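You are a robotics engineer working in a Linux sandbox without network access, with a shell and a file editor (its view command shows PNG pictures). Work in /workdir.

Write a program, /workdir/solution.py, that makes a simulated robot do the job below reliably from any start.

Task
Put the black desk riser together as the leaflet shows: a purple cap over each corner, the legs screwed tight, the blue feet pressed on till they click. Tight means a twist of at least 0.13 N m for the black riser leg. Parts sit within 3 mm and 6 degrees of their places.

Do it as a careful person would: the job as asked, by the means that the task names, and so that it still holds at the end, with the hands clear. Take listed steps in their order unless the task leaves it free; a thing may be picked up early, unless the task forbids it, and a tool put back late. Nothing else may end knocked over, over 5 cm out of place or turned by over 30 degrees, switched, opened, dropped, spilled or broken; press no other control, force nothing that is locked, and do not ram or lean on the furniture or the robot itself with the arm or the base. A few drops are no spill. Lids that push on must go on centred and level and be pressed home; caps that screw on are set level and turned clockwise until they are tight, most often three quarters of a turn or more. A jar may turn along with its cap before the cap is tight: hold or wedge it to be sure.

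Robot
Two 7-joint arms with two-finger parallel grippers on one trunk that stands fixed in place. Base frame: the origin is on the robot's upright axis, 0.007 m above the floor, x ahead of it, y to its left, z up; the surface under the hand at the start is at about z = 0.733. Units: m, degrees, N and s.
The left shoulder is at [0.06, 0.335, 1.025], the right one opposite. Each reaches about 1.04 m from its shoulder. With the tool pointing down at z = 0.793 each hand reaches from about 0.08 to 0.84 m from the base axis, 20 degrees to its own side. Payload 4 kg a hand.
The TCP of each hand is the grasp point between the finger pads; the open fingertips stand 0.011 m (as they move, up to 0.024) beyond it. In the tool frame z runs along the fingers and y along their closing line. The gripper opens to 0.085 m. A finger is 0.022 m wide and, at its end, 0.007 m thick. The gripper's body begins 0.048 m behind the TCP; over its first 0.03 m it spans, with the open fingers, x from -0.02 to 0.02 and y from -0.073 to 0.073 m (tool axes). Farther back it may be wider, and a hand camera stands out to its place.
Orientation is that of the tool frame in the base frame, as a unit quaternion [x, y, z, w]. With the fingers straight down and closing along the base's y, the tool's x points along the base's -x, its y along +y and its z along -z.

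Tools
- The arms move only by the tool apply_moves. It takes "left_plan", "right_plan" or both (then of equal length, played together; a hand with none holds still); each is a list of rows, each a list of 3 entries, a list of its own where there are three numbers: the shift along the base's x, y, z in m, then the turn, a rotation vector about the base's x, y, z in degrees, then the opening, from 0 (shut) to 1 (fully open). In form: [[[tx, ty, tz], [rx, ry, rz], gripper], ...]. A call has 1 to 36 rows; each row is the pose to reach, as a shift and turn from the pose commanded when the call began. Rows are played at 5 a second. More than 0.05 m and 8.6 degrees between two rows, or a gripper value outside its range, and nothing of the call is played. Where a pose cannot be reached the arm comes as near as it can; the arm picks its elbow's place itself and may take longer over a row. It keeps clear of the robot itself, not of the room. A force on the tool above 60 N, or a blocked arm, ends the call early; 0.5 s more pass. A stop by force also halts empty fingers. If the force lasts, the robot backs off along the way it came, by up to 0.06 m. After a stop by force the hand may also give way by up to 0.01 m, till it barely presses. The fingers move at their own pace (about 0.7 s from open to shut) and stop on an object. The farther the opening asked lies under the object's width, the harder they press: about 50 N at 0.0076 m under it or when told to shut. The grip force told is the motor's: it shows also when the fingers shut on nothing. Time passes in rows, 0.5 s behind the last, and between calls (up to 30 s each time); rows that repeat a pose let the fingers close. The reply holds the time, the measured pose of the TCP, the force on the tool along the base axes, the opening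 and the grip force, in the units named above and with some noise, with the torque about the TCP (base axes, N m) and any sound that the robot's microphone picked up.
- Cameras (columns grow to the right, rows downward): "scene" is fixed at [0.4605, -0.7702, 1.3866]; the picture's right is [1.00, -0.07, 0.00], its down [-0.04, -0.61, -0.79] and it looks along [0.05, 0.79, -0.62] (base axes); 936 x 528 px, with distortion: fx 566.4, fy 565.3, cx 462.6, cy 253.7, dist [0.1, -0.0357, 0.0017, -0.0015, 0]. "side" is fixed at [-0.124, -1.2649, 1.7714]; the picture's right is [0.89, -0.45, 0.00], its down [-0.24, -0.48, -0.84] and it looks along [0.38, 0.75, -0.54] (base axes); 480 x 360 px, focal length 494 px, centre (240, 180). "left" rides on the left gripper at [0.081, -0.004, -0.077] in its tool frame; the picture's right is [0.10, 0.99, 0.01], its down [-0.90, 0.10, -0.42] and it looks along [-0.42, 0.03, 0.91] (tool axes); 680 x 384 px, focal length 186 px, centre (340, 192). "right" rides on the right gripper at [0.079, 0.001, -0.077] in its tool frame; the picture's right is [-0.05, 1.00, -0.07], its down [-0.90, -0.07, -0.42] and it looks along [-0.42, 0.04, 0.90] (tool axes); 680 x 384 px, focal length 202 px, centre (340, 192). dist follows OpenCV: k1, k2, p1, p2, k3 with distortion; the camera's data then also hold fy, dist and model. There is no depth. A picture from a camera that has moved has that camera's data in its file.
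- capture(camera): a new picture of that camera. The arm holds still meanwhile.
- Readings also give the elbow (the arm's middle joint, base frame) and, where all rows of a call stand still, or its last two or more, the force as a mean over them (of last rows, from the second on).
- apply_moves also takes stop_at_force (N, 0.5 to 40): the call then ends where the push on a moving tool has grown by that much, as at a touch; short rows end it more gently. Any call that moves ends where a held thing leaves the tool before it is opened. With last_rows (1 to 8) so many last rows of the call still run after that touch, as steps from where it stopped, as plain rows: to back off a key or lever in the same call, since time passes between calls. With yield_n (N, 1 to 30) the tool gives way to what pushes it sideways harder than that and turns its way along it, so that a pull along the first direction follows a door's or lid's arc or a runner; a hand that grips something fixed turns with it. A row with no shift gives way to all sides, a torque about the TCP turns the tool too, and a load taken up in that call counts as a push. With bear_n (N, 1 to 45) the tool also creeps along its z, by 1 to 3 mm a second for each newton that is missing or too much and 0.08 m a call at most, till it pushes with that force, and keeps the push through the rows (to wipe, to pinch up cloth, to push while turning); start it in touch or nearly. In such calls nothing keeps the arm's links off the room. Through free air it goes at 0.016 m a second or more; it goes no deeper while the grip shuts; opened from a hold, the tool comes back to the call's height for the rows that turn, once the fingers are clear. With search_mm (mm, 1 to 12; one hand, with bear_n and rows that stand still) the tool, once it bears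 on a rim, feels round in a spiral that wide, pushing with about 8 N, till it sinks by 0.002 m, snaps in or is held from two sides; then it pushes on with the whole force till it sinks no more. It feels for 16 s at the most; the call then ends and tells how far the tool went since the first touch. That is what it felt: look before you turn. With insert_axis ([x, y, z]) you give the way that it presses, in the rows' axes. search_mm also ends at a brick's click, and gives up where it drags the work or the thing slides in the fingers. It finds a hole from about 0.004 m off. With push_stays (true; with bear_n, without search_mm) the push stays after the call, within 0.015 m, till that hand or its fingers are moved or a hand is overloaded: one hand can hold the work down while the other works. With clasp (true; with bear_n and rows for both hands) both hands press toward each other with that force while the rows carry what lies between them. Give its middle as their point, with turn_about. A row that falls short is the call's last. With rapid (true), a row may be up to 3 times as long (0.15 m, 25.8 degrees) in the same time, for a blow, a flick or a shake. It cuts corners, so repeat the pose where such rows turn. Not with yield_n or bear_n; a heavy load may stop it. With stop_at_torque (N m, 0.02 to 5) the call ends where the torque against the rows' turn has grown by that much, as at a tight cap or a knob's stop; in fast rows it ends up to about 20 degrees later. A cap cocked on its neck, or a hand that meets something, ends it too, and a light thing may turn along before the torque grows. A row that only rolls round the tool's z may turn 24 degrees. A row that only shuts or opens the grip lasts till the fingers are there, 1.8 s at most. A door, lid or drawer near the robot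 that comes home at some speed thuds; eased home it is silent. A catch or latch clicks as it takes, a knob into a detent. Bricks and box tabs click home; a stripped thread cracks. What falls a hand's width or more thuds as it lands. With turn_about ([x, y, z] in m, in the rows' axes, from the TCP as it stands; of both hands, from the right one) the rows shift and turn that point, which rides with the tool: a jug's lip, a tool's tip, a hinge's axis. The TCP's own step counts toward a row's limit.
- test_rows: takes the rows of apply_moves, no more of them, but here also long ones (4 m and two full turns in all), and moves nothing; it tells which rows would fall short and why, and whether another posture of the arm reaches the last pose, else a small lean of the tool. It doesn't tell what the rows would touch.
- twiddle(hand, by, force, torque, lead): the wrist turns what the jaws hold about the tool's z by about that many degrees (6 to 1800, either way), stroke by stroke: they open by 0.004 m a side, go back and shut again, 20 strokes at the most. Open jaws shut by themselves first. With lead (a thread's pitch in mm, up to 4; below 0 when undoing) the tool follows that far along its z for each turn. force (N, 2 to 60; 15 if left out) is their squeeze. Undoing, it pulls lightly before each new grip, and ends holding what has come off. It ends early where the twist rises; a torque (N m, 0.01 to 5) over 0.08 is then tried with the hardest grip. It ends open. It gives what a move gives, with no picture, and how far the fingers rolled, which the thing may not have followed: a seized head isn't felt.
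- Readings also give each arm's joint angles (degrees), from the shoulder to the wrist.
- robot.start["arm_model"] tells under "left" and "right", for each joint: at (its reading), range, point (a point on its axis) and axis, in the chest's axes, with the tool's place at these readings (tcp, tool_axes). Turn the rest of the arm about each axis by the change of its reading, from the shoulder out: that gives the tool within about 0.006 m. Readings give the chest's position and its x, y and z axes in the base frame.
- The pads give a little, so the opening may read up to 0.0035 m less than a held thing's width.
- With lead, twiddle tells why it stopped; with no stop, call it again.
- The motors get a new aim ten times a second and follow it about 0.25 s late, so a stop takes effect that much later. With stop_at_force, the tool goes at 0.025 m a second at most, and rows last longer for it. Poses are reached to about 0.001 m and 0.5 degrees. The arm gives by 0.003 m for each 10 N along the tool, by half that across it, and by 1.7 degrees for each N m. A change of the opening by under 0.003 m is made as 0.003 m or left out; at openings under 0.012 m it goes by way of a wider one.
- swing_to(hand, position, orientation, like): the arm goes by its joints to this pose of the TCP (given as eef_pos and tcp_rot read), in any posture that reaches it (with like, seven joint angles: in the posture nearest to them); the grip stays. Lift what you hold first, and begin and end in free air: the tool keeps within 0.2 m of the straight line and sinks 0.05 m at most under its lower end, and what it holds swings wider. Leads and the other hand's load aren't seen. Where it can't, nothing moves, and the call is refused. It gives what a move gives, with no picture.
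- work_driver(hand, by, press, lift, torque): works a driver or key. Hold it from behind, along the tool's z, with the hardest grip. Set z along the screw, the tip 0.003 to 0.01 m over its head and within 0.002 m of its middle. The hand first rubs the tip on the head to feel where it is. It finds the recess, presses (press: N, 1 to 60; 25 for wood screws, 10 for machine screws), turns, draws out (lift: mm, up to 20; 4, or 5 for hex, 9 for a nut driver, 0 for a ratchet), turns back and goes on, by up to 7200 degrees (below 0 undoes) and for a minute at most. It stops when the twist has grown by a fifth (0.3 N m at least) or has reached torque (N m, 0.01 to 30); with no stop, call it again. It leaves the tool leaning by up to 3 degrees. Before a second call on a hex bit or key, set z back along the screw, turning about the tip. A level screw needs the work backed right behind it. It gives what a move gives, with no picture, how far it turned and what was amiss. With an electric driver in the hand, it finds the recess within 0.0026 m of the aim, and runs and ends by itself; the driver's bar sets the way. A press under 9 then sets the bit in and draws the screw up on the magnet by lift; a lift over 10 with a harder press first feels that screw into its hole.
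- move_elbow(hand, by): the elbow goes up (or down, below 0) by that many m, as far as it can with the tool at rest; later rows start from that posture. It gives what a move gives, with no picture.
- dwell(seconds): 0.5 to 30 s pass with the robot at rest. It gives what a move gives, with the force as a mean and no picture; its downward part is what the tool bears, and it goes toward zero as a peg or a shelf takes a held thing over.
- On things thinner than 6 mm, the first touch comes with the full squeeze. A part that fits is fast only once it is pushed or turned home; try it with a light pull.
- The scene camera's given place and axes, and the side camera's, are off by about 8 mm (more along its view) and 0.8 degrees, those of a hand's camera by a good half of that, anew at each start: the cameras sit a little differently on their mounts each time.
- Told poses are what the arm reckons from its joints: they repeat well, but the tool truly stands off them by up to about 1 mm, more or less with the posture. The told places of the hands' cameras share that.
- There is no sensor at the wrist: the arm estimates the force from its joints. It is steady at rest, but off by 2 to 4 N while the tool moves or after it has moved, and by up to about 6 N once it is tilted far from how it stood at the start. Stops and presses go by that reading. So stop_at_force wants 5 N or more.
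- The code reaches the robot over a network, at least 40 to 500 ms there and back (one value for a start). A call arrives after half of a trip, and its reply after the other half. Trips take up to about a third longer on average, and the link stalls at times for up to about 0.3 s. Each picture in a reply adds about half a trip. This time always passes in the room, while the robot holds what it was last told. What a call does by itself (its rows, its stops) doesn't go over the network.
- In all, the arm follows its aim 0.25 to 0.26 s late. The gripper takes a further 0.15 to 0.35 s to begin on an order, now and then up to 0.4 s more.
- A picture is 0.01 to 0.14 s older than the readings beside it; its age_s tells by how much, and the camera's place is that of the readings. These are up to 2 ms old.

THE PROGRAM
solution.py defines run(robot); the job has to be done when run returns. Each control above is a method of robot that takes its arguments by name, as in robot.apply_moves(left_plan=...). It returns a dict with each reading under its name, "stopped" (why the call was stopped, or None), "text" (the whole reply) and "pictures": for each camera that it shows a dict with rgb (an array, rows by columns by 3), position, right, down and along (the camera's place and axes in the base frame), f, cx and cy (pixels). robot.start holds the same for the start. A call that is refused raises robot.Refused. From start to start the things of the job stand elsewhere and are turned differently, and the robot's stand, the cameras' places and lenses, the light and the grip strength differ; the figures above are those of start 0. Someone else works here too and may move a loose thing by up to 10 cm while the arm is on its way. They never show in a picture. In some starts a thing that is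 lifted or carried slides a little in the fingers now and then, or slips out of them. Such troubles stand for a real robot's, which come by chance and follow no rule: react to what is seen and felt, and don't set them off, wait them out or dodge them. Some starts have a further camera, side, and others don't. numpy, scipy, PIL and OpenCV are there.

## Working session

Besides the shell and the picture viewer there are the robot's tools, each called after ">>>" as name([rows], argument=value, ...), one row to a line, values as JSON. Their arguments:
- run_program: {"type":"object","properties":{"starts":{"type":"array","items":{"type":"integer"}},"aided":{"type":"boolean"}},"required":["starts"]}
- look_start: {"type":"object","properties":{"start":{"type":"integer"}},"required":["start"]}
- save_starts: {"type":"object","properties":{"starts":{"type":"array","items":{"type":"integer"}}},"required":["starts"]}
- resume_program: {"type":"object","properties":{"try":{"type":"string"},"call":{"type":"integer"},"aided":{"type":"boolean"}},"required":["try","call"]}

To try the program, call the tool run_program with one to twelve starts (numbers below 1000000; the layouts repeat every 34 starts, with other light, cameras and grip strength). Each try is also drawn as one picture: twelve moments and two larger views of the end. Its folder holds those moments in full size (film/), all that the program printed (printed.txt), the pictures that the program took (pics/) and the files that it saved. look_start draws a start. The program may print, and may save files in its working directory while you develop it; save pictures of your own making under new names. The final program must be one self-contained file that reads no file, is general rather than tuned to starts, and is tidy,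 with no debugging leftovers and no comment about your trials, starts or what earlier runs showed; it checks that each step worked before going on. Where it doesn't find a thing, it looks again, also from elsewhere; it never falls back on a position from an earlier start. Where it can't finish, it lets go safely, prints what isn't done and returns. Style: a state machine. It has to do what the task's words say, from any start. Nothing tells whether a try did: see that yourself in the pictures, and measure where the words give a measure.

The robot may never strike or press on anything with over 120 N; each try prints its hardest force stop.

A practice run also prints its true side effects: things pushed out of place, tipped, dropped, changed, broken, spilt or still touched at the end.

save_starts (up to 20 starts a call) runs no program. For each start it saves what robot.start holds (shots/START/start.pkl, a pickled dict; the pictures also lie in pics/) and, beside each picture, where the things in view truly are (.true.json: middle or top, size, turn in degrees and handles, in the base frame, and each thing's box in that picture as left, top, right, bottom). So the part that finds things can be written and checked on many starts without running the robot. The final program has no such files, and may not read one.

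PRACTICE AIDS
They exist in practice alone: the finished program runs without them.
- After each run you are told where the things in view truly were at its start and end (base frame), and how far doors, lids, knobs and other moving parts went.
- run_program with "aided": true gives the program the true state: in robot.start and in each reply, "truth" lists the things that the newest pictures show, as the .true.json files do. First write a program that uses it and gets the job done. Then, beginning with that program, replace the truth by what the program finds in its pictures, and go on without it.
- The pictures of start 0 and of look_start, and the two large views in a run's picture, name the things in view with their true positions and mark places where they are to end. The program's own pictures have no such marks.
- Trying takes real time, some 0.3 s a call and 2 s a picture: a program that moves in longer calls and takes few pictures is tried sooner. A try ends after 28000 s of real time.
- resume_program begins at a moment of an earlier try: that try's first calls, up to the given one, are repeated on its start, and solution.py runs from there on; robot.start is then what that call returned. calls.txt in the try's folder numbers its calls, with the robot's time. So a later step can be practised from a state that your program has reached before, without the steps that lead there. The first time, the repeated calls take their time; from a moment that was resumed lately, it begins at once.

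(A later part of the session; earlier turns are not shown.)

```bash
cd /workdir; wc -l src/*.py; cat dev/build.sh; ls runs | tail -20
```

```text
   93 src/a_geometry.py
   63 src/b_shapes.py
  270 src/c_vision.py
  219 src/d_arm.py
  346 src/e_world.py
  347 src/f_planner.py
  594 src/g_job.py
 1932 total
#!/bin/bash
cd /workdir; cat src/*.py > solution.py
if [ "$1" != final ]; then cat dev/hooks.py >> solution.py; [ -f dev/extra.py ] && cat dev/extra.py >> solution.py; fi
python3 -c "import ast;ast.parse(open('/workdir/solution.py').read())"; wc -l solution.py
026_start2
027_start2052
027_start2056
027_start2059
027_start2060
027_start2061
027_start2062
027_start2063
027_start2064
027_start2065
027_start2069
027_start2070
027_start2073
029_start2063
029_start27
029_start35
030_start12
030_start27
030_start29
030_start8
```

```bash
cd /workdir; cat src/a_geometry.py src/b_shapes.py src/c_vision.py
```

```text
"""Builds the desk riser upside down: four corner caps, then four legs, then four feet.

The hand cameras find everything by fitting the parts' outlines to their pictures. A planner
chooses the hand and the grasp, and a state machine (class Job) takes each part from where it
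lies to its corner and checks every step by sight, touch or sound.
Units are metres, degrees and newtons; a pose is a 4 x 4 matrix in the base frame.
"""
import itertools
import re
from dataclasses import dataclass, field
from functools import cached_property

import cv2
import numpy as np
from scipy.spatial.transform import Rotation

# ------------------------------------------------------------------------------------ geometry

MM = 0.001
UP = np.array([0.0, 0.0, 1.0])
inv = np.linalg.inv
norm = np.linalg.norm


def pose(place=(0, 0, 0), turn=(0, 0, 0)):
    """The pose at a place, turned by a rotation vector or a rotation matrix."""
    result = np.eye(4)
    result[:3, 3] = place
    if np.ndim(turn) == 1:
        turn = Rotation.from_rotvec(turn, degrees=True).as_matrix()
    result[:3, :3] = turn
    return result


def spin(angle):
    return pose(turn=(0, 0, angle))


def rise(height):
    return pose((0, 0, height))


def carry(frame, points):
    """Points given in a frame (or in each of a stack of frames), in the parent's axes."""
    return points @ np.swapaxes(frame[..., :3, :3], -1, -2) + frame[..., None, :3, 3]


def turn_between(first, second):
    """The rotation vector, in the parent's axes, that leads from one pose to another."""
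    return Rotation.from_matrix(second[:3, :3] @ first[:3, :3].T).as_rotvec(degrees=True)


def swing_between(first, second):
    """The shortest rotation vector that leads from one direction to another."""
    axis = np.cross(first, second)
    return unit(axis) * np.degrees(np.arctan2(norm(axis), np.dot(first, second)))


def unit(vector):
    return vector / (norm(vector, axis=-1, keepdims=True) + 1e-12)


def wrap(angle):
    return (angle + 180) % 360 - 180


def heading(vector):
    return np.degrees(np.arctan2(vector[..., 1], vector[..., 0]))


def tilt(frame):
    """The angle between a frame's z and its parent's."""
    return np.degrees(np.arccos(np.clip(frame[..., 2, 2], -1, 1)))


def apart(first, second):
    return norm(first[:3, 3] - second[:3, 3])


def circle(radius, count=32):
    angles = np.arange(count) * 2 * np.pi / count
    return radius * np.c_[np.cos(angles), np.sin(angles)]


def rectangle(x0, x1, y0, y1):
    return np.array([[x0, y0], [x1, y0], [x1, y1], [x0, y1]], float)


def prism(outline, *levels):
    """The corners of a convex solid: a flat outline repeated at some heights."""
    return np.vstack([np.c_[outline, np.full(len(outline), z)] for z in levels])


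# -------------------------------------------------------------------------------------- shapes
# A shape is a list of layers, each a list of convex solids of one colour; later layers hide
# earlier ones. The kit is drawn here in mm at its nominal size; its true scale is measured.

CAP, LEG, FOOT = "cap", "leg", "foot"
TABLE_GUESS = 0.733
TOP_HALF = (150.0, 100.0)
TOP_THICKNESS = 12.0
STUDS = [(122.4, 72.3), (-122.4, 72.3), (-122.4, -72.3), (122.4, -72.3)]
STUD_HEIGHT = 11.2
PLATE, SKIRT, COLLAR = 3.0, 11.0, 17.0
CAP_SIDE, CAP_MIDDLE = 53.6, np.array([4.8, 4.8, 0])
LEG_LENGTH, FERRULE, FOOT_HEIGHT, FOOT_SOLE = 115.0, 11.0, 24.0, 4.6
RADIUS = {CAP: 13.7, LEG: 9.4, FOOT: 12.6}
HEIGHT = {CAP: COLLAR, LEG: LEG_LENGTH, FOOT: FOOT_HEIGHT}
SEAT = {CAP: 0.0, LEG: PLATE, FOOT: PLATE + LEG_LENGTH + FOOT_SOLE - FOOT_HEIGHT}

TOP_SHAPE = [
    [prism(rectangle(-1, 1, -1, 1) * TOP_HALF, -TOP_THICKNESS, 0)],
    [prism(rectangle(-35.25, 35.25, -17.7, 17.7), 0.2)],
    [solid + (x, y, 0) for x, y in STUDS
     for solid in (prism(circle(8.1), 0, 0.5), prism(circle(2.3, 12), 0, STUD_HEIGHT))],
]

# Each part's z is its axis and points up once the part is mounted. The leg's shape leaves out
# the bright ferrule at its threaded end.
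SHAPES = {
    CAP: [[prism([(31.6, 31.6), (-22, 31.6), (-22, -8), (-8, -22), (31.6, -22)], 0, PLATE),
           prism(rectangle(28.9, 31.6, -22, 31.6), -SKIRT, PLATE),
           prism(rectangle(-22, 31.6, 28.9, 31.6), -SKIRT, PLATE),
           prism(circle(RADIUS[CAP]), PLATE, COLLAR)]],
    LEG: [[prism(circle(RADIUS[LEG]), FERRULE, LEG_LENGTH)]],
    FOOT: [[np.vstack([prism(circle(RADIUS[FOOT]), 0, 22.7), prism(circle(8), FOOT_HEIGHT)])]],
}
FERRULE_SHAPE = [[prism(circle(RADIUS[LEG]), 0, FERRULE)]]
LEG_END_SHAPE = [[prism(circle(RADIUS[LEG]), LEG_LENGTH)]]


def placed(shape, frame):
    return [[carry(frame, solid) for solid in layer] for layer in shape]


def scaled(shape, factor):
    return [[solid * factor for solid in layer] for layer in shape]


def fingertip(width):
    """How far the fingertips stand beyond the TCP at an opening."""
    return np.sqrt(0.05715 ** 2 - (width / 2 - 0.005) ** 2) - 0.0326


def finger_shape(width):
    """Both fingers with their links and the palm, in the tool frame."""
    tip, y = fingertip(width), width / 2
    pad = np.vstack([prism(rectangle(-0.011, 0.011, y, y + 0.0075), tip, tip - 0.038),
                     prism(rectangle(-0.008, 0.008, y, y + 0.016), tip - 0.012, tip - 0.038)])
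    link = np.vstack([prism(rectangle(-0.014, 0.014, y, y + 0.022), tip - 0.036),
                      prism(rectangle(-0.02, 0.02, y, y + 0.034), tip - 0.044),
                      prism(rectangle(-0.02, 0.02, 0.005, 0.073), -0.075, -0.085)])
    palm = prism(rectangle(-0.02, 0.02, -0.04, 0.04), -0.052, -0.085)
    return [[palm] + [solid * (1, side, 1) for solid in (pad, link) for side in (1, -1)]]


# -------------------------------------------------------------------------------------- vision

GAMMA = 2.2
EDGE_BIAS = 0.15  # pixels by which a whole outline may look too wide or too narrow
NEAR = 3  # pixels
FINE = [NEAR, 2, 1.5, 1.5]  # how far edges are sought in the rounds of a close fit
STREAK = "streak"  # black and darker than both its sides, as a leg is even before the black top


def camera_pose(picture):
    axes = np.array([picture["right"], picture["down"], picture["along"]]).T
    return pose(picture["position"], Rotation.from_matrix(axes).as_matrix())


def sample(image, pixels, method=cv2.INTER_LINEAR):
    """The image's values at a two-dimensional array of pixels."""
    pixels = np.clip(pixels, -5000, 5000).astype(np.float32)
    return cv2.remap(image, pixels[..., 0], pixels[..., 1], method,
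                     borderMode=cv2.BORDER_REPLICATE)


@dataclass
class Mount:
    """A hand camera's told pose in the tool frame, and its true pose relative to that."""
    told: np.ndarray
    error: np.ndarray = field(default_factory=pose)


class View:
    """One picture from a hand camera."""

    def __init__(self, picture, mount, width):
        self.rgb = np.asarray(picture["rgb"], np.float32)
        self.focal = picture["f"]
        self.centre = np.array([picture["cx"], picture["cy"]]) - 0.5
        self.told = camera_pose(picture)
        self.tool = self.told @ inv(mount.told)
        self.mount = mount
        self.width = width

    @property
    def camera(self):
        return self.told @ self.mount.error

    def project(self, points, camera=None):
        local = carry(inv(self.camera if camera is None else camera), points)
        return self.centre + self.focal * local[..., :2] / np.maximum(local[..., 2:], 0.005)

    def paint(self, shape, grow=0):
        """The pixels that a shape in the base frame covers."""
        mask = np.zeros(self.rgb.shape[:2], np.uint8)
        for solid in itertools.chain(*shape):
            corners = np.clip(self.project(solid), -3000, 3000)
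            cv2.fillConvexPoly(mask, cv2.convexHull(np.int32(corners * 8)), 1, shift=3)
        return cv2.dilate(mask, np.ones((2 * grow + 1,) * 2, np.uint8)) > 0

    @cached_property
    def blind(self):
        """The pixels that tell nothing of the room: the fingers and the picture's rim."""
        mask = self.paint(placed(finger_shape(self.width), self.tool), grow=3)
        mask[:3] = mask[-3:] = mask[:, :3] = mask[:, -3:] = True
        return mask

    def shows(self, pixels, hidden=None):
        hidden = self.blind if hidden is None else hidden
        index = np.clip(np.rint(pixels), 0, np.array(hidden.shape[::-1]) - 1).astype(int)
        return ~hidden[index[..., 1], index[..., 0]]

    @cached_property
    def light(self):
        return (self.rgb / 255) ** GAMMA

    @cached_property
    def brightness(self):
        return np.log(cv2.GaussianBlur(self.rgb.mean(2), (0, 0), 0.7) + 6)

    @cached_property
    def chroma(self):
        """Log red and log blue over green, counted from those of the grey fingers."""
        logs = np.log(cv2.GaussianBlur(self.rgb, (0, 0), 0.9) + 6)
        chroma = logs[..., ::2] - logs[..., 1:2]
        fingers = self.blind & (self.brightness <= np.median(self.brightness[self.blind]))
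        return chroma - np.median(chroma[fingers], axis=0)

    @cached_property
    def colour(self):
        """For each kind of part, how well each pixel has its colour, from 0 to 1."""
        red, blue = self.chroma[..., 0], self.chroma[..., 1]
        purple = np.clip(0.5 + (red - 0.06 * blue) / 0.08, 0, 1)
        dark = np.float32(np.percentile(self.brightness, 80)) - self.brightness
        black = np.clip((dark - 0.45) / 0.4, 0, 1) * np.clip((0.4 - blue) / 0.2, 0, 1)
        matt = cv2.morphologyEx(self.brightness, cv2.MORPH_OPEN, np.ones((15, 15)))
        groove = cv2.morphologyEx(matt, cv2.MORPH_BLACKHAT, np.ones((31, 31)))
        return {CAP: purple * np.clip((blue - 0.18) / 0.2, 0, 1),
                FOOT: (1 - purple) * np.clip((blue - 0.25) / 0.2, 0, 1),
                LEG: black, STREAK: black * np.clip((groove - 0.06) / 0.2, 0, 1)}

    def outline(self, shape, frame, camera, hidden):
        """Points on the visible outlines of a shape (its own axes) and their pixel normals."""
        solids = [(rank, solid) for rank, layer in enumerate(shape) for solid in layer]
        local = inv(frame) @ camera
        hulls = [Hull(solid, self.project(solid, local)) for _, solid in solids]
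        found = [hull.walk() for hull in hulls]
        owner = np.concatenate([np.full(len(f[0]), i) for i, f in enumerate(found)])
        points, normals = (np.vstack(column) for column in zip(*found))
        pixels = self.project(points, local)
        ranks = np.array([rank for rank, _ in solids])
        keep = self.shows(pixels, hidden)
        for i, hull in enumerate(hulls):
            tested = keep & (owner != i) & (ranks[owner] <= ranks[i])
            keep[tested] = hull.distance(pixels[tested] + 0.7 * normals[tested]) > 0
        return points[keep], normals[keep]

    def edges(self, pixels, normals, reach, kind=None):
        """How far along each normal the edge lies, and how clear it is, from 0 to 1.

        With a kind, a far edge is where that kind's colour ends, and a near one is any sharp
        edge with that colour on its inner side.
        """
        steps = np.arange(-reach - 1, reach + 1.01, 0.5)
        sideways = (normals[:, ::-1] * (1, -1))[:, None]

        def profile(image, inset=0.0):
            lines = pixels[:, None] + (steps[:, None] - inset) * normals[:, None]
            return sum(sample(image, lines + k * sideways, cv2.INTER_CUBIC) for k in (-1, 0, 1)) / 3

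        if kind and reach > NEAR:
            colour = profile(self.colour[kind])
            slope = (colour[:, :-2] - colour[:, 2:]) / 0.25
        else:
            light = profile(self.light)
            level = np.maximum(light.mean((1, 2)), 0.002) ** (1 - 1 / GAMMA)
            slope = norm(light[:, :-2] - light[:, 2:], axis=2) / (0.06 * GAMMA * level[:, None])
            if kind:
                slope *= np.clip(4 * profile(self.colour[kind], 2)[:, 1:-1], 0, 1)
        peak = np.argmax(slope[:, 1:-1] * np.exp(-0.5 * (steps[2:-2] / reach) ** 2), axis=1) + 1
        before, at, after = (slope[np.arange(len(peak)), peak + k] for k in (-1, 0, 1))
        fraction = 0.5 * (before - after) / np.minimum(before - 2 * at + after, -1e-4)
        return steps[peak + 1] + 0.5 * np.clip(fraction, -1, 1), np.clip(at, 0, 1) ** 2


class Hull:
    """The outline of one convex solid in a picture."""

    def __init__(self, solid, pixels):
        order = cv2.convexHull(np.float32(pixels), returnPoints=False).ravel()
        self.corners, self.pixels = solid[order], pixels[order]
        sides = np.roll(self.pixels, -1, 0) - self.pixels
        self.lengths = np.minimum(norm(sides, axis=1), 700) + 1e-9
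        self.normals = unit(sides[:, ::-1] * (1, -1))
        if np.sum((self.pixels - self.pixels.mean(0)) * self.normals) < 0:
            self.normals = -self.normals

    def walk(self):
        ends = np.cumsum(self.lengths)
        stations = np.arange(1.0, ends[-1], max(2.0, ends[-1] / 300))
        side = np.searchsorted(ends, stations)
        left = ((ends[side] - stations) / self.lengths[side])[:, None]
        points = self.corners[side] * left + np.roll(self.corners, -1, 0)[side] * (1 - left)
        return points, self.normals[side]

    def distance(self, pixels):
        """How far some pixels lie outside; negative for those inside."""
        return np.max(pixels @ self.normals.T - np.sum(self.pixels * self.normals, 1), axis=-1)


def adjust(views, shape, model, spread, reaches, kind=None, covers=None):
    """Moves a shape's outlines onto the pictures' edges by robust least squares.

    model(x, view) gives the shape's frame and the camera's pose for the unknowns x, which begin
    at zero and are expected within their spread. covers(view) gives a shape that hides this one.
    Returns x and the share of the visible outline that lies on an edge.
    """
    spread = np.asarray(spread, float)
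    nudges = np.diag(spread)[spread > 0]
    hidden = [view.blind | view.paint(covers(view), 2) if covers else view.blind for view in views]
    free, share = np.zeros(len(nudges)), 0.0
    for reach in reaches:
        x, rows = free @ nudges, []
        for view, mask in zip(views, hidden):
            points, normals = view.outline(shape, *model(x, view), mask)
            if len(points) == 0:
                continue
            pixels, *moved = [view.project(carry(frame, points), camera) for frame, camera in
                              (model(x + 1e-3 * nudge, view) for nudge in [0, *nudges])]
            slopes = [np.sum((other - pixels) * normals, 1) / 1e-3 for other in moved]
            slopes.append(np.full(len(points), 1.0 if kind and reach > NEAR else EDGE_BIAS))
            rows.append(np.column_stack([*view.edges(pixels, normals, reach, kind), *slopes]))
        if sum(map(len, rows)) < 12:
            return x, 0.0
        rows = np.vstack(rows)
        offsets, clarity, slopes = rows[:, 0], rows[:, 1], rows[:, 2:]
        misses = offsets
        for tolerance in reach * np.array([1, 0.6, 0.4, 0.3, 0.3]):
            weighted = slopes.T * clarity / (1 + (misses / tolerance) ** 2) ** 2
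            step = np.linalg.solve(weighted @ slopes + np.eye(len(free) + 1),
                                   weighted @ offsets - np.r_[free, 0])
            misses = offsets - slopes @ step
        free = free + step[:-1]
        share = np.mean(np.exp(-misses ** 2) * (clarity > 0.05))
    return free @ nudges, share


def nudged(frame, x):
    """A pose shifted by x[:3] and turned about its own origin by x[3:6], in the parent's axes."""
    return pose(frame[:3, 3] + x[:3], pose(turn=x[3:6])[:3, :3] @ frame[:3, :3])


def fit_pose(views, shape, guess, spread, reaches, kind=None, covers=None):
    """The pose near a guess that suits the pictures best, and the share of outline on edges."""
    x, share = adjust(views, shape, lambda x, view: (nudged(guess, x), view.camera),
                      spread, reaches, kind, covers)
    return nudged(guess, x), share


def floor_grid(step, height):
    """A level grid of points over all that the arms can reach."""
    x, y = np.meshgrid(np.arange(0.1, 1.1, step), np.arange(-0.85, 0.85, step), indexing="ij")
    return np.stack([x, y, np.full_like(x, height)], -1)


def spot_top(view):
    """The likeliest pose of the top in one picture: a dark slab with a white label on it."""
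    grid = floor_grid(0.006, TABLE_GUESS + TOP_THICKNESS * MM)
    pixels = view.project(grid)
    seen = np.float32(view.shows(pixels))
    light = sample(view.brightness, pixels)
    x, y = np.meshgrid(*[np.arange(-36, 37) * 6.0] * 2, indexing="ij")

    def mean(image, region):
        kernel = np.float32(region) / region.sum()
        cover = cv2.filter2D(seen, -1, kernel, borderType=cv2.BORDER_CONSTANT)
        total = cv2.filter2D(image * seen, -1, kernel, borderType=cv2.BORDER_CONSTANT)
        return np.where(cover > 0.5, total / np.maximum(cover, 0.5), np.nan)

    options = []
    for angle in range(-180, 0, 6):
        cos, sin = np.cos(np.radians(angle)), np.sin(np.radians(angle))
        along, across = np.abs(x * cos + y * sin), np.abs(y * cos - x * sin)
        out = np.maximum(along - TOP_HALF[0], across - TOP_HALF[1])
        slab = (out < -12) & ((along > 48) | (across > 30))
        dark = mean(light, slab)
        rough = np.sqrt(np.abs(mean(light ** 2, slab) - dark ** 2))
        label = mean(light, (along < 30) & (across < 15)) - dark
        around = mean(light, (out > 12) & (out < 30)) - dark
        score = np.nan_to_num(np.minimum(label, around) + 0.3 * (label + around) - rough, nan=-9)
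        options.append((score.max(), pose(grid.reshape(-1, 3)[score.argmax()], (0, 0, angle))))
    return max(options, key=lambda option: option[0])[1]


def fit_top(views, guess, size, reaches):
    """Fits the top's pose, the kit's size (m per nominal mm) and the cameras' mounts together.

    Returns the pose, the size, each mount with its error and the share of outline on edges.
    """
    mounts = list({id(view.mount): view.mount for view in views}.values())

    def error(x, mount):
        first = 7 + 6 * [other is mount for other in mounts].index(True)
        return mount.error @ pose(x[first:first + 3], x[first + 3:first + 6])

    def model(x, view):
        stretch = np.diag([size * (1 + x[6])] * 3 + [1])
        return nudged(guess, x) @ stretch, view.told @ error(x, view.mount)

    spread = [0.02, 0.02, 0.005, 0, 0, 5, 0.05] + ([0.002] * 3 + [0.2] * 3) * len(mounts)
    x, share = adjust(views, TOP_SHAPE, model, spread, reaches)
    return nudged(guess, x), size * (1 + x[6]), [(m, error(x, m)) for m in mounts], share
```

```bash
cd /workdir; cat src/d_arm.py src/e_world.py
```

```text
# ---------------------------------------------------------------------------------------- arms

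UPPER_ARM, FOREARM, HAND_LENGTH = 0.4207, 0.3144, 0.3095
HAND_MIDDLE = np.array([[0.02, 0, -0.04]])
ARM_GIVE = 1 / 880  # m per N of upward push, for each m between shoulder and hand
FULL_OPENING = 0.085
JAW_PLAY = 0.014  # how much wider than a part the fingers open round it
FLIP = pose(turn=(180, 0, 0))


class Trouble(Exception):
    """A step did not go as planned."""


def tool_pose(place, yaw=0.0, lean=0.0):
    """The tool pointing down with its camera toward yaw; with lean, the fingers point there too."""
    return pose(place, (0, 0, yaw)) @ pose(turn=(0, -lean, 0)) @ FLIP


def steps_between(start, goal, step):
    """Evenly spaced poses on the straight way to a goal, each within one row of the last."""
    change = np.r_[goal[:3, 3] - start[:3, 3], turn_between(start, goal)]
    count = min(30, int(max(norm(change[:3]) / step, norm(change[3:]) / 8)) + 1)
    return [nudged(start, change * (index + 1) / count) for index in range(count)]


class Arm:
    """One arm with its gripper and camera."""

    def __init__(self, robot, name):
        start = robot.start
        self.robot, self.name, self.reply = robot, name, start
        self.shoulder = (np.array(start["chest position"])
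                         + np.array(start["arm_model"][name]["point"][1]) @ start["chest axes"])
        self.side = np.sign(self.shoulder[1])
        self.home = tool_pose((0.25, 0.37 * self.side, 1.1))
        self.porch = pose((0.12, 0, 0)) @ self.home  # nearer home, rows swing the elbow outward
        self.aim = self.pose
        self.opening = FULL_OPENING
        self.squeeze = 0.0028  # how far under a leg's width the fingers shut to turn it
        self.clicked = False
        self.mount = Mount(inv(self.pose) @ camera_pose(start["pictures"][name]))

    def read(self, what):
        return np.array(self.reply[f"{self.name}_{what}"])

    @property
    def pose(self):
        return pose(self.read("eef_pos"), Rotation.from_quat(self.read("tcp_rot")).as_matrix())

    @property
    def at_home(self):
        return apart(self.pose, self.home) < 0.02

    @property
    def give(self):
        """How far the hand lags behind its aim for each newton that it pushes down."""
        return ARM_GIVE * norm((self.pose[:3, 3] - self.shoulder)[:2])

    def look(self):
        picture = self.robot.capture(camera=self.name)["pictures"][self.name]
        return View(picture, self.mount, self.read("width"))

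    def to_wrist(self, tool):
        return tool[..., :3, 3] - HAND_LENGTH * tool[..., :3, 2] - self.shoulder

    def posture(self, tool):
        """With the elbow up: the shoulder-to-wrist span and the wrist's three joint angles."""
        reach, ahead = self.to_wrist(tool), tool[..., :3, 2]
        span = norm(reach, axis=-1)
        length = np.clip(span, 0.15, UPPER_ARM + FOREARM - 0.002)[..., None]
        hinge = unit(np.cross(UP, reach))
        along = (FOREARM ** 2 - UPPER_ARM ** 2 + length ** 2) / (2 * length)
        forearm = unit(along * unit(reach)
                       - np.sqrt(FOREARM ** 2 - along ** 2) * np.cross(unit(reach), hinge))
        bend_axis = unit(np.cross(forearm, ahead))

        def angle(first, second, axis):
            return np.degrees(np.arctan2(np.sum(np.cross(first, second) * axis, -1),
                                         np.sum(first * second, -1)))

        return (span, angle(hinge, bend_axis, forearm), angle(forearm, ahead, bend_axis),
                angle(-tool[..., :3, 1], bend_axis, ahead))

    def strain(self, tool):
        """A cost that grows toward the arm's limits and is infinite beyond them."""
        span, swivel, bend, roll = self.posture(tool)
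        off_column = norm((carry(tool, HAND_MIDDLE) - self.shoulder)[..., 0, :2], axis=-1)
        load = np.stack([(span - 0.685) / 0.037, (0.31 - span) / 0.04, (np.abs(swivel) - 60) / 45,
                         (30 - bend) / 16, (bend - 100) / 13, (np.abs(roll) - 80) / 85,
                         (0.2 - off_column) / 0.035])
        return np.where(load.max(0) > 1, np.inf, np.sum(np.maximum(load, 0) ** 2, 0))

    def within_reach(self, tool):
        """The pose itself, or the same with the wrist leaning in or out as far as it must."""
        if np.isfinite(self.strain(tool)):
            return tool
        leans = np.arange(-60, 61, 1.5)
        turns = np.outer(leans, unit(np.cross(UP, tool[:3, 3] - self.shoulder)))
        tools = np.tile(tool, (len(leans), 1, 1))
        tools[:, :3, :3] = Rotation.from_rotvec(turns, degrees=True).as_matrix() @ tool[:3, :3]
        return tools[np.argmin(np.abs(leans) + 100 * np.isinf(self.strain(tools)))]

    def winding(self, tool):
        """A pose as place, swing from straight down and yaw, wound as the wrist joint allows."""
        swing = swing_between(-UP, tool[:3, 2])
        yaw = heading((pose(turn=-swing) @ tool)[:3, 0])
        wound = heading(self.to_wrist(tool)) + self.posture(tool)[3]
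        return np.r_[tool[:3, 3], swing, wound + wrap(yaw - wound)]

    def route(self, start, goal):
        """Closely spaced poses from one pose to another."""
        first, last = self.winding(start), self.winding(goal)
        count = int(max(norm((last - first)[:3]) / 0.008, norm((last - first)[3:]) / 2)) + 1
        return [self.within_reach(pose(state[:3], state[3:6]) @ tool_pose((0, 0, 0), state[6]))
                for state in np.linspace(first, last, count + 1)]

    def play(self, path, **options):
        """Plays poses as the rows of one call. Returns whether something stopped it."""
        rows = [[(tool[:3, 3] - self.aim[:3, 3]).tolist(), turn_between(self.aim, tool).tolist(),
                 float(np.clip(self.opening / FULL_OPENING, 0, 1))] for tool in path]
        self.reply = self.robot.apply_moves(**{self.name + "_plan": rows}, **options)
        stopped = bool(self.reply["stopped"])
        self.aim = self.pose if stopped or "out of reach" in self.reply["text"] else path[-1]
        self.clicked |= bool(re.search("heard:.*(snap|click)", self.reply["text"]))
        return stopped

    def right_elbow(self):
        """Raises the elbow if it has swung to the side, as it does when the hand turns."""
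        across = self.side * unit(np.cross(UP, self.to_wrist(self.pose)))
        outward = (self.read("elbow") - self.shoulder) @ across
        if not -0.13 < outward < 0.06 or abs(self.read("joint angles")[2]) > 24:
            self.reply = self.robot.move_elbow(hand=self.name, by=0.3)
            self.aim = self.pose

    def follow(self, *routes, retreat=True):
        """Goes along some routes through free air, and back again if it cannot get through."""
        rows = [self.aim]
        for route in routes:
            for tool, after in itertools.pairwise(route):
                if apart(rows[-1], after) > 0.04 or norm(turn_between(rows[-1], after)) > 8:
                    rows += steps_between(rows[-1], tool, 0.04)
            rows += steps_between(rows[-1], route[-1], 0.04) + route[-1:] * (len(route) > 2)
        batch = []
        for index, tool in enumerate(rows[1:], 2):
            batch.append(tool)
            if index < len(rows) and len(batch) < 12 and norm(turn_between(self.aim, tool)) < 45:
                continue
            if self.play(steps_between(self.aim, batch[0], 0.045) + batch[1:]):
                raise Trouble(f"the {self.name} arm was {self.reply['stopped']}")
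            self.right_elbow()
            batch = []
            if apart(self.pose, tool) > 0.015:
                if retreat:
                    reached = np.argmin([apart(self.pose, row) for row in rows[:index]])
                    self.follow([self.aim, *rows[reached::-1]], retreat=False)
                raise Trouble(f"the {self.name} arm did not get where it should")

    def slide(self, goal, step=0.02, rest=0, **options):
        """Goes straight to a pose nearby. Returns whether something stopped it."""
        return self.play(steps_between(self.aim, goal, step) + [goal] * rest, **options)

    def shift(self, way, **options):
        return self.slide(pose(way) @ self.aim, **options)

    def settle(self, goal):
        """Brings the measured pose, not just the commanded one, to a goal; a touch ends it."""
        for _ in range(3):
            there = apart(self.pose, goal) < 0.0003 and norm(turn_between(self.pose, goal)) < 0.25
            if there or self.slide(goal @ inv(self.pose) @ self.aim, 0.005, 1, stop_at_force=10):
                break

    def feel_round(self):
        """Rubs what the hand holds in a small spiral until it sinks."""
        self.play([self.aim], bear_n=9, search_mm=4, insert_axis=[0, 0, -1])
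        self.aim = self.pose

    def push_down(self, force):
        """Pushes harder by about a force. Returns whether the arm gave up."""
        return self.shift(force * self.give * self.pushing_way(), step=0.003, rest=1)

    def bear_down(self, force):
        """Pushes with a force that takes more lag than plain rows allow."""
        self.play([self.aim] * 10, bear_n=force, insert_axis=self.pushing_way().tolist())
        self.aim = self.pose

    def pushing_way(self):
        """Where to aim so that a leaning hand pushes straight down and not also ahead."""
        return unit(-UP - 0.22 * self.pose[:3, 2] * (1, 1, 0))

    def relax(self):
        """Stops pushing down."""
        self.shift((self.pose[2, 3] - self.aim[2, 3]) * UP)

    def grip(self, opening):
        self.opening = opening
        self.play([self.aim])

    def withdraw(self):
        """Lets go of whatever the fingers grip and lifts the hand off it."""
        if not self.at_home:
            self.slide(self.pose)
            if self.opening < self.read("width") - MM or self.read("grip_force") > 5:
                self.grip(self.read("width") + JAW_PLAY)
            self.shift(0.055 * UP)
            self.right_elbow()

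    def swing_home(self):
        """Draws the elbow in and goes home by the joints, which unwinds wrist and shoulder."""
        self.right_elbow()
        self.reply = self.robot.swing_to(
            hand=self.name, position=self.home[:3, 3].tolist(),
            orientation=Rotation.from_matrix(self.home[:3, :3]).as_quat().tolist(),
            like=[0, -15, 0, 105, 0, 90, 0])
        self.aim = self.pose
        if not self.at_home:
            raise Trouble(f"the {self.name} arm did not get home")


# --------------------------------------------------------------------------------- the workplace

LEAFLET_WIDTH, LEAFLET_HEIGHT, LEAFLET_LEAN = 0.42, 0.305, 30
LOW, TALL = [0.018], [0.025, 0.05, 0.075, 0.1]  # heights over the table that a part fills


@dataclass(eq=False)
class Part:
    """A loose part."""
    kind: str
    pose: np.ndarray
    quality: float = 1.0
    sightings: int = 0  # how often in a row a close look has found it at this pose
    failures: int = 0
    blocked: list = field(default_factory=list)  # the closing lines of grips that failed
    shoves: list = field(default_factory=list)  # the ways in which it has been pushed

    @property
    def upturned_cap(self):
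        return self.kind == CAP and tilt(self.pose) > 60


def lies(frame):
    return 45 < tilt(frame) < 135


def peaks(score, grid, least, spacing, count):
    """The places in a grid where a score is highest, some way apart."""
    score, found = score.copy(), []
    while len(found) < count and score.max() > least:
        found.append(grid[np.unravel_index(score.argmax(), score.shape)])
        score[norm(grid - found[-1], axis=-1) < spacing] = 0
    return found


class World:
    """What is known of the top, the parts and the leaflet."""

    def __init__(self, top, size):
        self.top, self.size = top, size
        self.table = top[2, 3] - TOP_THICKNESS * size
        self.shapes = {kind: scaled(shape, size) for kind, shape in SHAPES.items()}
        self.mounted = [[] for _ in STUDS]
        self.loose = []
        self.leaflet = None

    def seat(self, corner, kind, top=None):
        """The pose of a part that is mounted at a corner."""
        place = np.r_[STUDS[corner], SEAT[kind]] * self.size
        return (self.top if top is None else top) @ pose(place, (0, 0, 90 * corner))

    def riser_shape(self):
        """The top with all that is mounted on it, in its own axes."""
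        shape = scaled(TOP_SHAPE, self.size)
        for kind in (CAP, LEG, FOOT):
            for corner, kinds in enumerate(self.mounted):
                if kind in kinds:
                    shape += placed(self.shapes[kind], self.seat(corner, kind, pose()))
        return shape

    def track_top(self, view, cover):
        """Follows the top, which may have been pushed or turned, if enough of it is in view."""
        shape, old = self.riser_shape(), self.top
        hidden = view.blind | view.paint(cover, 2)

        def in_view(top):
            return len(view.outline(shape, top, view.camera, hidden)[0])

        def fit(guess, shift, turn, reaches):
            return fit_pose([view], shape, guess, [shift, shift, 0.0003, 0, 0, turn], reaches,
                            covers=lambda _: cover)

        def guesses():
            pivot = min((self.seat(corner, CAP) for corner in range(len(STUDS))),
                        key=lambda seat: apart(seat, view.tool))
            for angle in (0, -4, 4, -9, 9, -15, 15):
                yield pivot @ spin(angle) @ inv(pivot) @ old
            spotted = spot_top(view)
            spotted[2, 3] = old[2, 3]
            yield spotted @ spin(180 * (spotted[:3, 0] @ old[:3, 0] < 0))

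        if in_view(old) < 150:
            return
        top, share = fit(old, 0.004, 2, FINE)
        for guess in guesses():
            if share > 0.68:
                break
            other, other_share = fit(guess, 0.02, 6, [24, 16, 12, 8, 5, *FINE])
            if other_share > max(share + 0.05, 0.6) and in_view(other) > 200:
                top, share = other, other_share
        if share < 0.52:
            raise Trouble("the top is not where it was")
        top[2, 3] = (top[2, 3] + old[2, 3]) / 2
        self.top = top

    def lacks_cap(self, view, corner, cover):
        """Whether a picture shows that a corner has no cap on it."""
        region = view.paint(placed(self.shapes[CAP], self.seat(corner, CAP)))
        purple = view.colour[CAP][region & ~view.blind & ~view.paint(cover, 2)]
        return len(purple) > 200 and purple.mean() < 0.13

    def middle(self, kind, frame):
        """The middle of a part's bulk."""
        inside = CAP_MIDDLE if kind == CAP else HEIGHT[kind] / 2 * UP
        return (frame @ pose(inside * self.size))[:3, 3]

    def sunk(self, leg):
        """How far a lying leg's middle is too low for the top or the table under it."""
        middle = self.middle(LEG, leg)
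        over_top = np.all(np.abs((inv(self.top) @ pose(middle))[:2, 3]) / self.size < TOP_HALF)
        ground = self.top[2, 3] if over_top else self.table
        return max(0, ground + RADIUS[LEG] * self.size - middle[2])

    def find_leaflet(self, views):
        """Finds the leaning sheet behind the top as the plane on which the pictures agree."""
        step = 0.006
        x, z = np.meshgrid(np.arange(-0.4, 0.4, step), np.arange(0.03, 0.25, step))
        sheet, options = np.stack([x, 0 * x, z], -1), []
        foot_of_top = self.top @ rise(-TOP_THICKNESS * self.size)
        soft = [cv2.GaussianBlur(view.brightness, (0, 0), 1.5) for view in views]
        for angle, gap in itertools.product(range(-36, 37, 3), np.arange(0.11, 0.31, 0.007)):
            frame = foot_of_top @ spin(angle) @ pose((0, gap, 0), (-LEAFLET_LEAN, 0, 0))
            prints = []
            for view, image in zip(views, soft):
                pixels = view.project(sheet, inv(frame) @ view.camera)
                patch = sample(image, pixels)
                detail = np.clip(patch - cv2.blur(patch, (7, 7)), -0.15, 0.15)
                prints.append(detail * view.shows(pixels))
            accord = (np.sum(prints, 0) ** 2 - np.sum(np.square(prints), 0)).sum(0)
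            total = np.convolve(accord, np.hanning(LEAFLET_WIDTH // step) ** 0.2, "same")
            options.append((total.max(), frame @ pose((x[0, total.argmax()], 0, 0))))
        self.leaflet = max(options, key=lambda option: option[0])[1]

    def leaflet_points(self, step):
        x, z = np.meshgrid(np.linspace(-0.52, 0.52, int(LEAFLET_WIDTH / step) + 2) * LEAFLET_WIDTH,
                           np.linspace(0, LEAFLET_HEIGHT, int(LEAFLET_HEIGHT / step) + 2))
        return carry(self.leaflet, np.c_[x.ravel(), 0 * x.ravel(), z.ravel()])

    def standing_legs(self):
        legs = [part.pose for part in self.loose if part.kind == LEG and not lies(part.pose)]
        return legs + [self.seat(c, LEG) for c, kinds in enumerate(self.mounted) if LEG in kinds]

    def leg_shapes(self, legs):
        return [layer for leg in legs for layer in placed(self.shapes[LEG], leg)]

    def votes(self, views, kind, grid, heights):
        """How well the pictures agree that a kind's colour fills the space over each place."""
        total = count = 0
        for view in views:
            colour, hidden = view.colour[kind], view.blind
            if kind == LEG:
                slab = view.paint(placed(scaled(TOP_SHAPE, self.size), self.top), 1)
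                colour = np.where(slab, view.colour[STREAK], colour)
                hidden = hidden | view.paint(self.leg_shapes(self.standing_legs()), 1)
            for height in heights:
                pixels = view.project(grid + height * UP)
                seen = view.shows(pixels, hidden)
                total, count = total + sample(colour, pixels) * seen, count + seen
        return np.float32(total / np.maximum(count, 2 * len(heights)))

    def find_parts(self, views, kind, heights):
        """The loose parts of a kind that fill some heights over the table, the clearest first."""
        grid = floor_grid(0.004, self.table)
        score = self.votes(views, kind, grid, heights)
        score = (cv2.GaussianBlur(score, (0, 0), 3 if kind == CAP else 1.5)
                 - cv2.GaussianBlur(score, (0, 0), 15 if kind == CAP else 7))
        if kind == LEG and heights == LOW:
            bars = [cv2.line(np.zeros((25, 25)), *np.int32(np.rint([12 + end, 12 - end])), 1)
                    for end in circle(12, 36)[:18]]
            score = np.max([cv2.filter2D(score, -1, bar / bar.sum()) for bar in bars], axis=0)
        along, behind, _ = np.moveaxis(carry(inv(self.leaflet), grid), -1, 0)
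        score[(behind > 0.02) & (np.abs(along) < LEAFLET_WIDTH / 2 - 0.02)] = 0
        for corner, kinds in enumerate(self.mounted):
            if kind in kinds:
                offset = grid - self.middle(kind, self.seat(corner, kind))
                score[norm(offset[..., :2], axis=-1) < (0.04 if kind == CAP else 0.02)] = 0
        places = peaks(score, grid, 0.2, 0.045 if kind == CAP else 0.022, 12)
        found = [self.recognise(views, kind, place + np.mean(heights) * UP) for place in places]
        parts = []
        for part in sorted(found, key=lambda part: -part.quality):
            middle = self.middle(kind, part.pose)
            if all(norm((middle - self.middle(kind, other.pose))[:2]) > 0.016 for other in parts):
                parts.append(part)
        return parts

    def postures(self, kind, middle, upturned):
        """The ways in which a part may rest with its middle at a place."""
        lying = [spin(yaw) @ pose(turn=(0, -90, 0)) for yaw in range(0, 180, 15)]
        turns = {CAP: [spin(yaw) @ (FLIP if upturned else pose()) for yaw in range(0, 360, 30)],
                 LEG: lying if middle[2] < self.table + 0.04 else [pose()],
                 FOOT: [pose()] + lying[::2]}[kind]
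        return [pose(middle - self.middle(kind, turn)) @ turn for turn in turns]

    def shine(self, views, frame):
        """How much brighter a leg's supposed ferrule is along its middle than on its flanks."""
        arc = prism(np.roll(circle(RADIUS[LEG]), 5, axis=0)[:11], 3, 5, 7) * self.size
        gains = []
        for view in views:
            facing = frame @ spin(heading((inv(frame) @ view.camera)[:3, 3]))
            pixels = view.project(carry(facing, arc))
            if view.shows(pixels).all():
                profile = sample(view.brightness, pixels.reshape(3, -1, 2)).mean(0)
                gains.append(profile.max() - profile[[0, -1]].max())
        return np.median(gains or 0.15)

    def refine(self, views, kind, guess, rough=True):
        """The resting part whose pose near a guess suits the pictures best."""
        shape = self.shapes[kind]
        ferrule = scaled(FERRULE_SHAPE, self.size) if kind == LEG and lies(guess) else []
        turn = [8, 8, 8] if kind == CAP or ferrule else [1, 1, 8] if lies(guess) else [0, 0, 0]

        def covers(view):
            camera = view.camera
            return self.leg_shapes(leg for leg in self.standing_legs() if apart(leg, guess) > 0.018
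                                   and (ferrule or apart(leg, camera) < apart(guess, camera)))

        if ferrule:
            guess = rise(self.sunk(guess)) @ guess
        if rough and ferrule:
            spread = [0.01, 0.01, 0, 0, 0, 8]
            guess, _ = fit_pose(views, shape, guess, spread, [10, 8, 5, 4], STREAK, covers)
        elif rough:
            spread = [0.01, 0.01, 0.003, 0, 0, turn[2]]
            guess, _ = fit_pose(views, shape, guess, spread, [10, 8, 5], kind, covers)
            guess, _ = fit_pose(views, shape, guess, [0.004] * 3 + turn, [5, 4, 3], kind, covers)
        found, share = fit_pose(views, ferrule + shape, guess, [0.003] * 3 + turn, FINE,
                                covers=covers)
        inside = np.concatenate([
            view.colour[kind][view.paint(placed(shape, found)) & ~view.blind
                              & ~view.paint(covers(view))] for view in views])
        coloured = inside.sum() / (len(inside) + 2)
        if ferrule:
            share *= np.prod(np.clip([0.6 + 1.3 * self.shine(views, found), coloured / 0.85,
                                      1.1 - self.sunk(found) / 0.03], 0, 1))
        return Part(kind, found, share * min(1, coloured / 0.5))

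    def recognise(self, views, kind, middle, upturned=False):
        """The part that suits the pictures best among all that may rest at a place."""
        views = [view for view in views if view.shows(view.project(middle[None]))[0]]
        views = sorted(views, key=lambda view: norm((view.camera[:3, 3] - middle) * (2, 2, 1)))[:4]
        if len(views) < 2:
            return Part(kind, pose(middle), 0)

        def best(guesses, rough):
            return max((self.refine(views, kind, guess, rough) for guess in guesses),
                       key=lambda part: part.quality)

        part = best(self.postures(kind, middle, upturned), True)
        if kind == CAP and 0.35 < part.quality < 0.8:  # it may lean steeply on a peg or an edge
            middle = self.middle(kind, part.pose)
            leans = [pose(middle, (*lean, 0)) @ pose(-middle) for lean in circle(27, 6)]
            part = best([part.pose] + [lean @ posture for lean in leans
                                       for posture in self.postures(kind, middle, upturned)], True)
        if kind == LEG and lies(part.pose):  # its long sides also fit its highlight or slide along

            def slid(leg, shifts):
                return [end @ rise(MM * shift) for shift in shifts
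                        for end in (leg, self.reversed(LEG, leg))]

            part = best(slid(part.pose, (-16, -8, 0, 8, 16)), False)
            across = unit(np.cross(UP, part.pose[:3, 2]))
            part = best([pose(MM * (aside * across + up * UP)) @ part.pose
                         for aside in range(-10, 11, 5) for up in (-6, 0, 6)], False)
            part = best(slid(part.pose, range(-25, 26, 5)), False)
        return part

    def fit_held(self, view, kind, expected):
        """A gripped part's pose in the tool frame; it may have slid or swivelled in the pads."""
        shape, pinch = self.shapes[kind], rise(0.015)
        slid = [pose((x, 0, z)) @ expected for x, z in circle(0.002, 6)]
        if kind == LEG:
            shape = shape + scaled(LEG_END_SHAPE, self.size)
            slid += [expected @ rise(-MM * way) for way in range(4, 32, 3)]

        def fit(guess, slide, swivel, reaches):
            def moved(x):
                return pinch @ pose(x[:3], x[3:]) @ inv(pinch) @ guess

            x, share = adjust([view], shape, lambda x, _: (view.tool @ moved(x), view.camera),
                              [slide, 0.0007, slide, 0.5, swivel, 0.5], reaches, kind)
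            return moved(x), share - min(25 * apart(moved(x) @ grip, expected @ grip), 0.13)

        grip = inv(expected) @ pinch
        rough, _ = fit(expected, 0.001, 2, [16, 12, 8, 5])
        fits = [fit(expected, 0.0005, 0.5, FINE), fit(rough, 0.0005, 1, FINE)]
        fits += [fit(guess, 0.0007, 0.5, FINE) for guess in slid]
        best = max(fits, key=lambda fit: fit[1])
        return best if best[1] > fits[0][1] + 0.05 else fits[0]

    def reversed(self, kind, frame):
        """The pose of a leg or foot that has the same outline with its ends exchanged."""
        length = HEIGHT[kind] + (FERRULE if kind == LEG else -1)
        return frame @ pose((0, 0, length * self.size), (180, 0, 0))

    def hollowness(self, views, frame):
        """How much darker a foot's supposed mouth looks than the foot, or None if it is unseen."""
        mouth = [[carry(frame, prism(circle(9), 0) * self.size)]]
        depths = []
        for view in views:
            disc = view.paint(mouth) & ~view.blind
            if unit(frame[:3, 3] - view.camera[:3, 3]) @ frame[:3, 2] > 0.3 and disc.sum() > 20:
                whole = view.paint(placed(self.shapes[FOOT], frame)) & (view.colour[FOOT] > 0.5)
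                depths.append(np.percentile(view.brightness[whole | disc], 80)
                              - np.percentile(view.brightness[disc], 25))
        return np.mean(depths) if depths else None

    def shows_underside(self, views, frame):
        """Whether a cap looks plain where its collar should be."""
        rings = np.array([prism(circle(radius), PLATE) for radius in (6, 9, 12, 15)]) * self.size
        shades = [sample(view.brightness, view.project(carry(frame, rings))) for view in views]
        return np.mean([np.ptp(np.percentile(shade, [15, 85])) for shade in shades]) < 0.33

    def right_way_round(self, views, part):
        """The same part with a cap's collar or a foot's mouth where the pictures show it."""
        if part.kind == CAP and self.shows_underside(views, part.pose):
            upturned = self.recognise(views, CAP, self.middle(CAP, part.pose), upturned=True)
            return upturned if upturned.quality > part.quality - 0.03 else part
        if part.kind != FOOT:
            return part
        options = [part.pose, self.reversed(FOOT, part.pose)]
        doubt = 1.0 if lies(part.pose) else 0.3
        evidence = [self.hollowness(views, option) for option in options]
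        return Part(FOOT, options[np.argmax([doubt if e is None else e for e in evidence])],
                    part.quality)

    def part_points(self, kind):
        """Points all over a part, in its own axes."""
        radius, height = RADIUS[kind], HEIGHT[kind]
        points = prism(circle(radius, 10), *np.linspace(0, height, int(height / 9) + 2))
        if kind == CAP:
            side = np.linspace(-22, 31.6, 7)
            points = np.vstack([points, prism(list(itertools.product(side, side)), PLATE, -SKIRT)])
        return points * self.size

    def obstacles(self, ignored=None):
        """Points on all that the hand must keep off, but for the part at an ignored pose."""
        face = list(itertools.product(np.linspace(-1, 1, 25), np.linspace(-1, 1, 17)))
        top = np.vstack([prism(np.array(face) * TOP_HALF, 0), prism(STUDS, STUD_HEIGHT)])
        things = [(part.kind, part.pose) for part in self.loose]
        things += [(kind, self.seat(c, kind)) for c, kinds in enumerate(self.mounted)
                   for kind in kinds]
        return np.vstack([carry(self.top, top * self.size), self.leaflet_points(0.02)]
                         + [carry(frame, self.part_points(kind)) for kind, frame in things
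                            if ignored is None or apart(frame, ignored) > MM])
```

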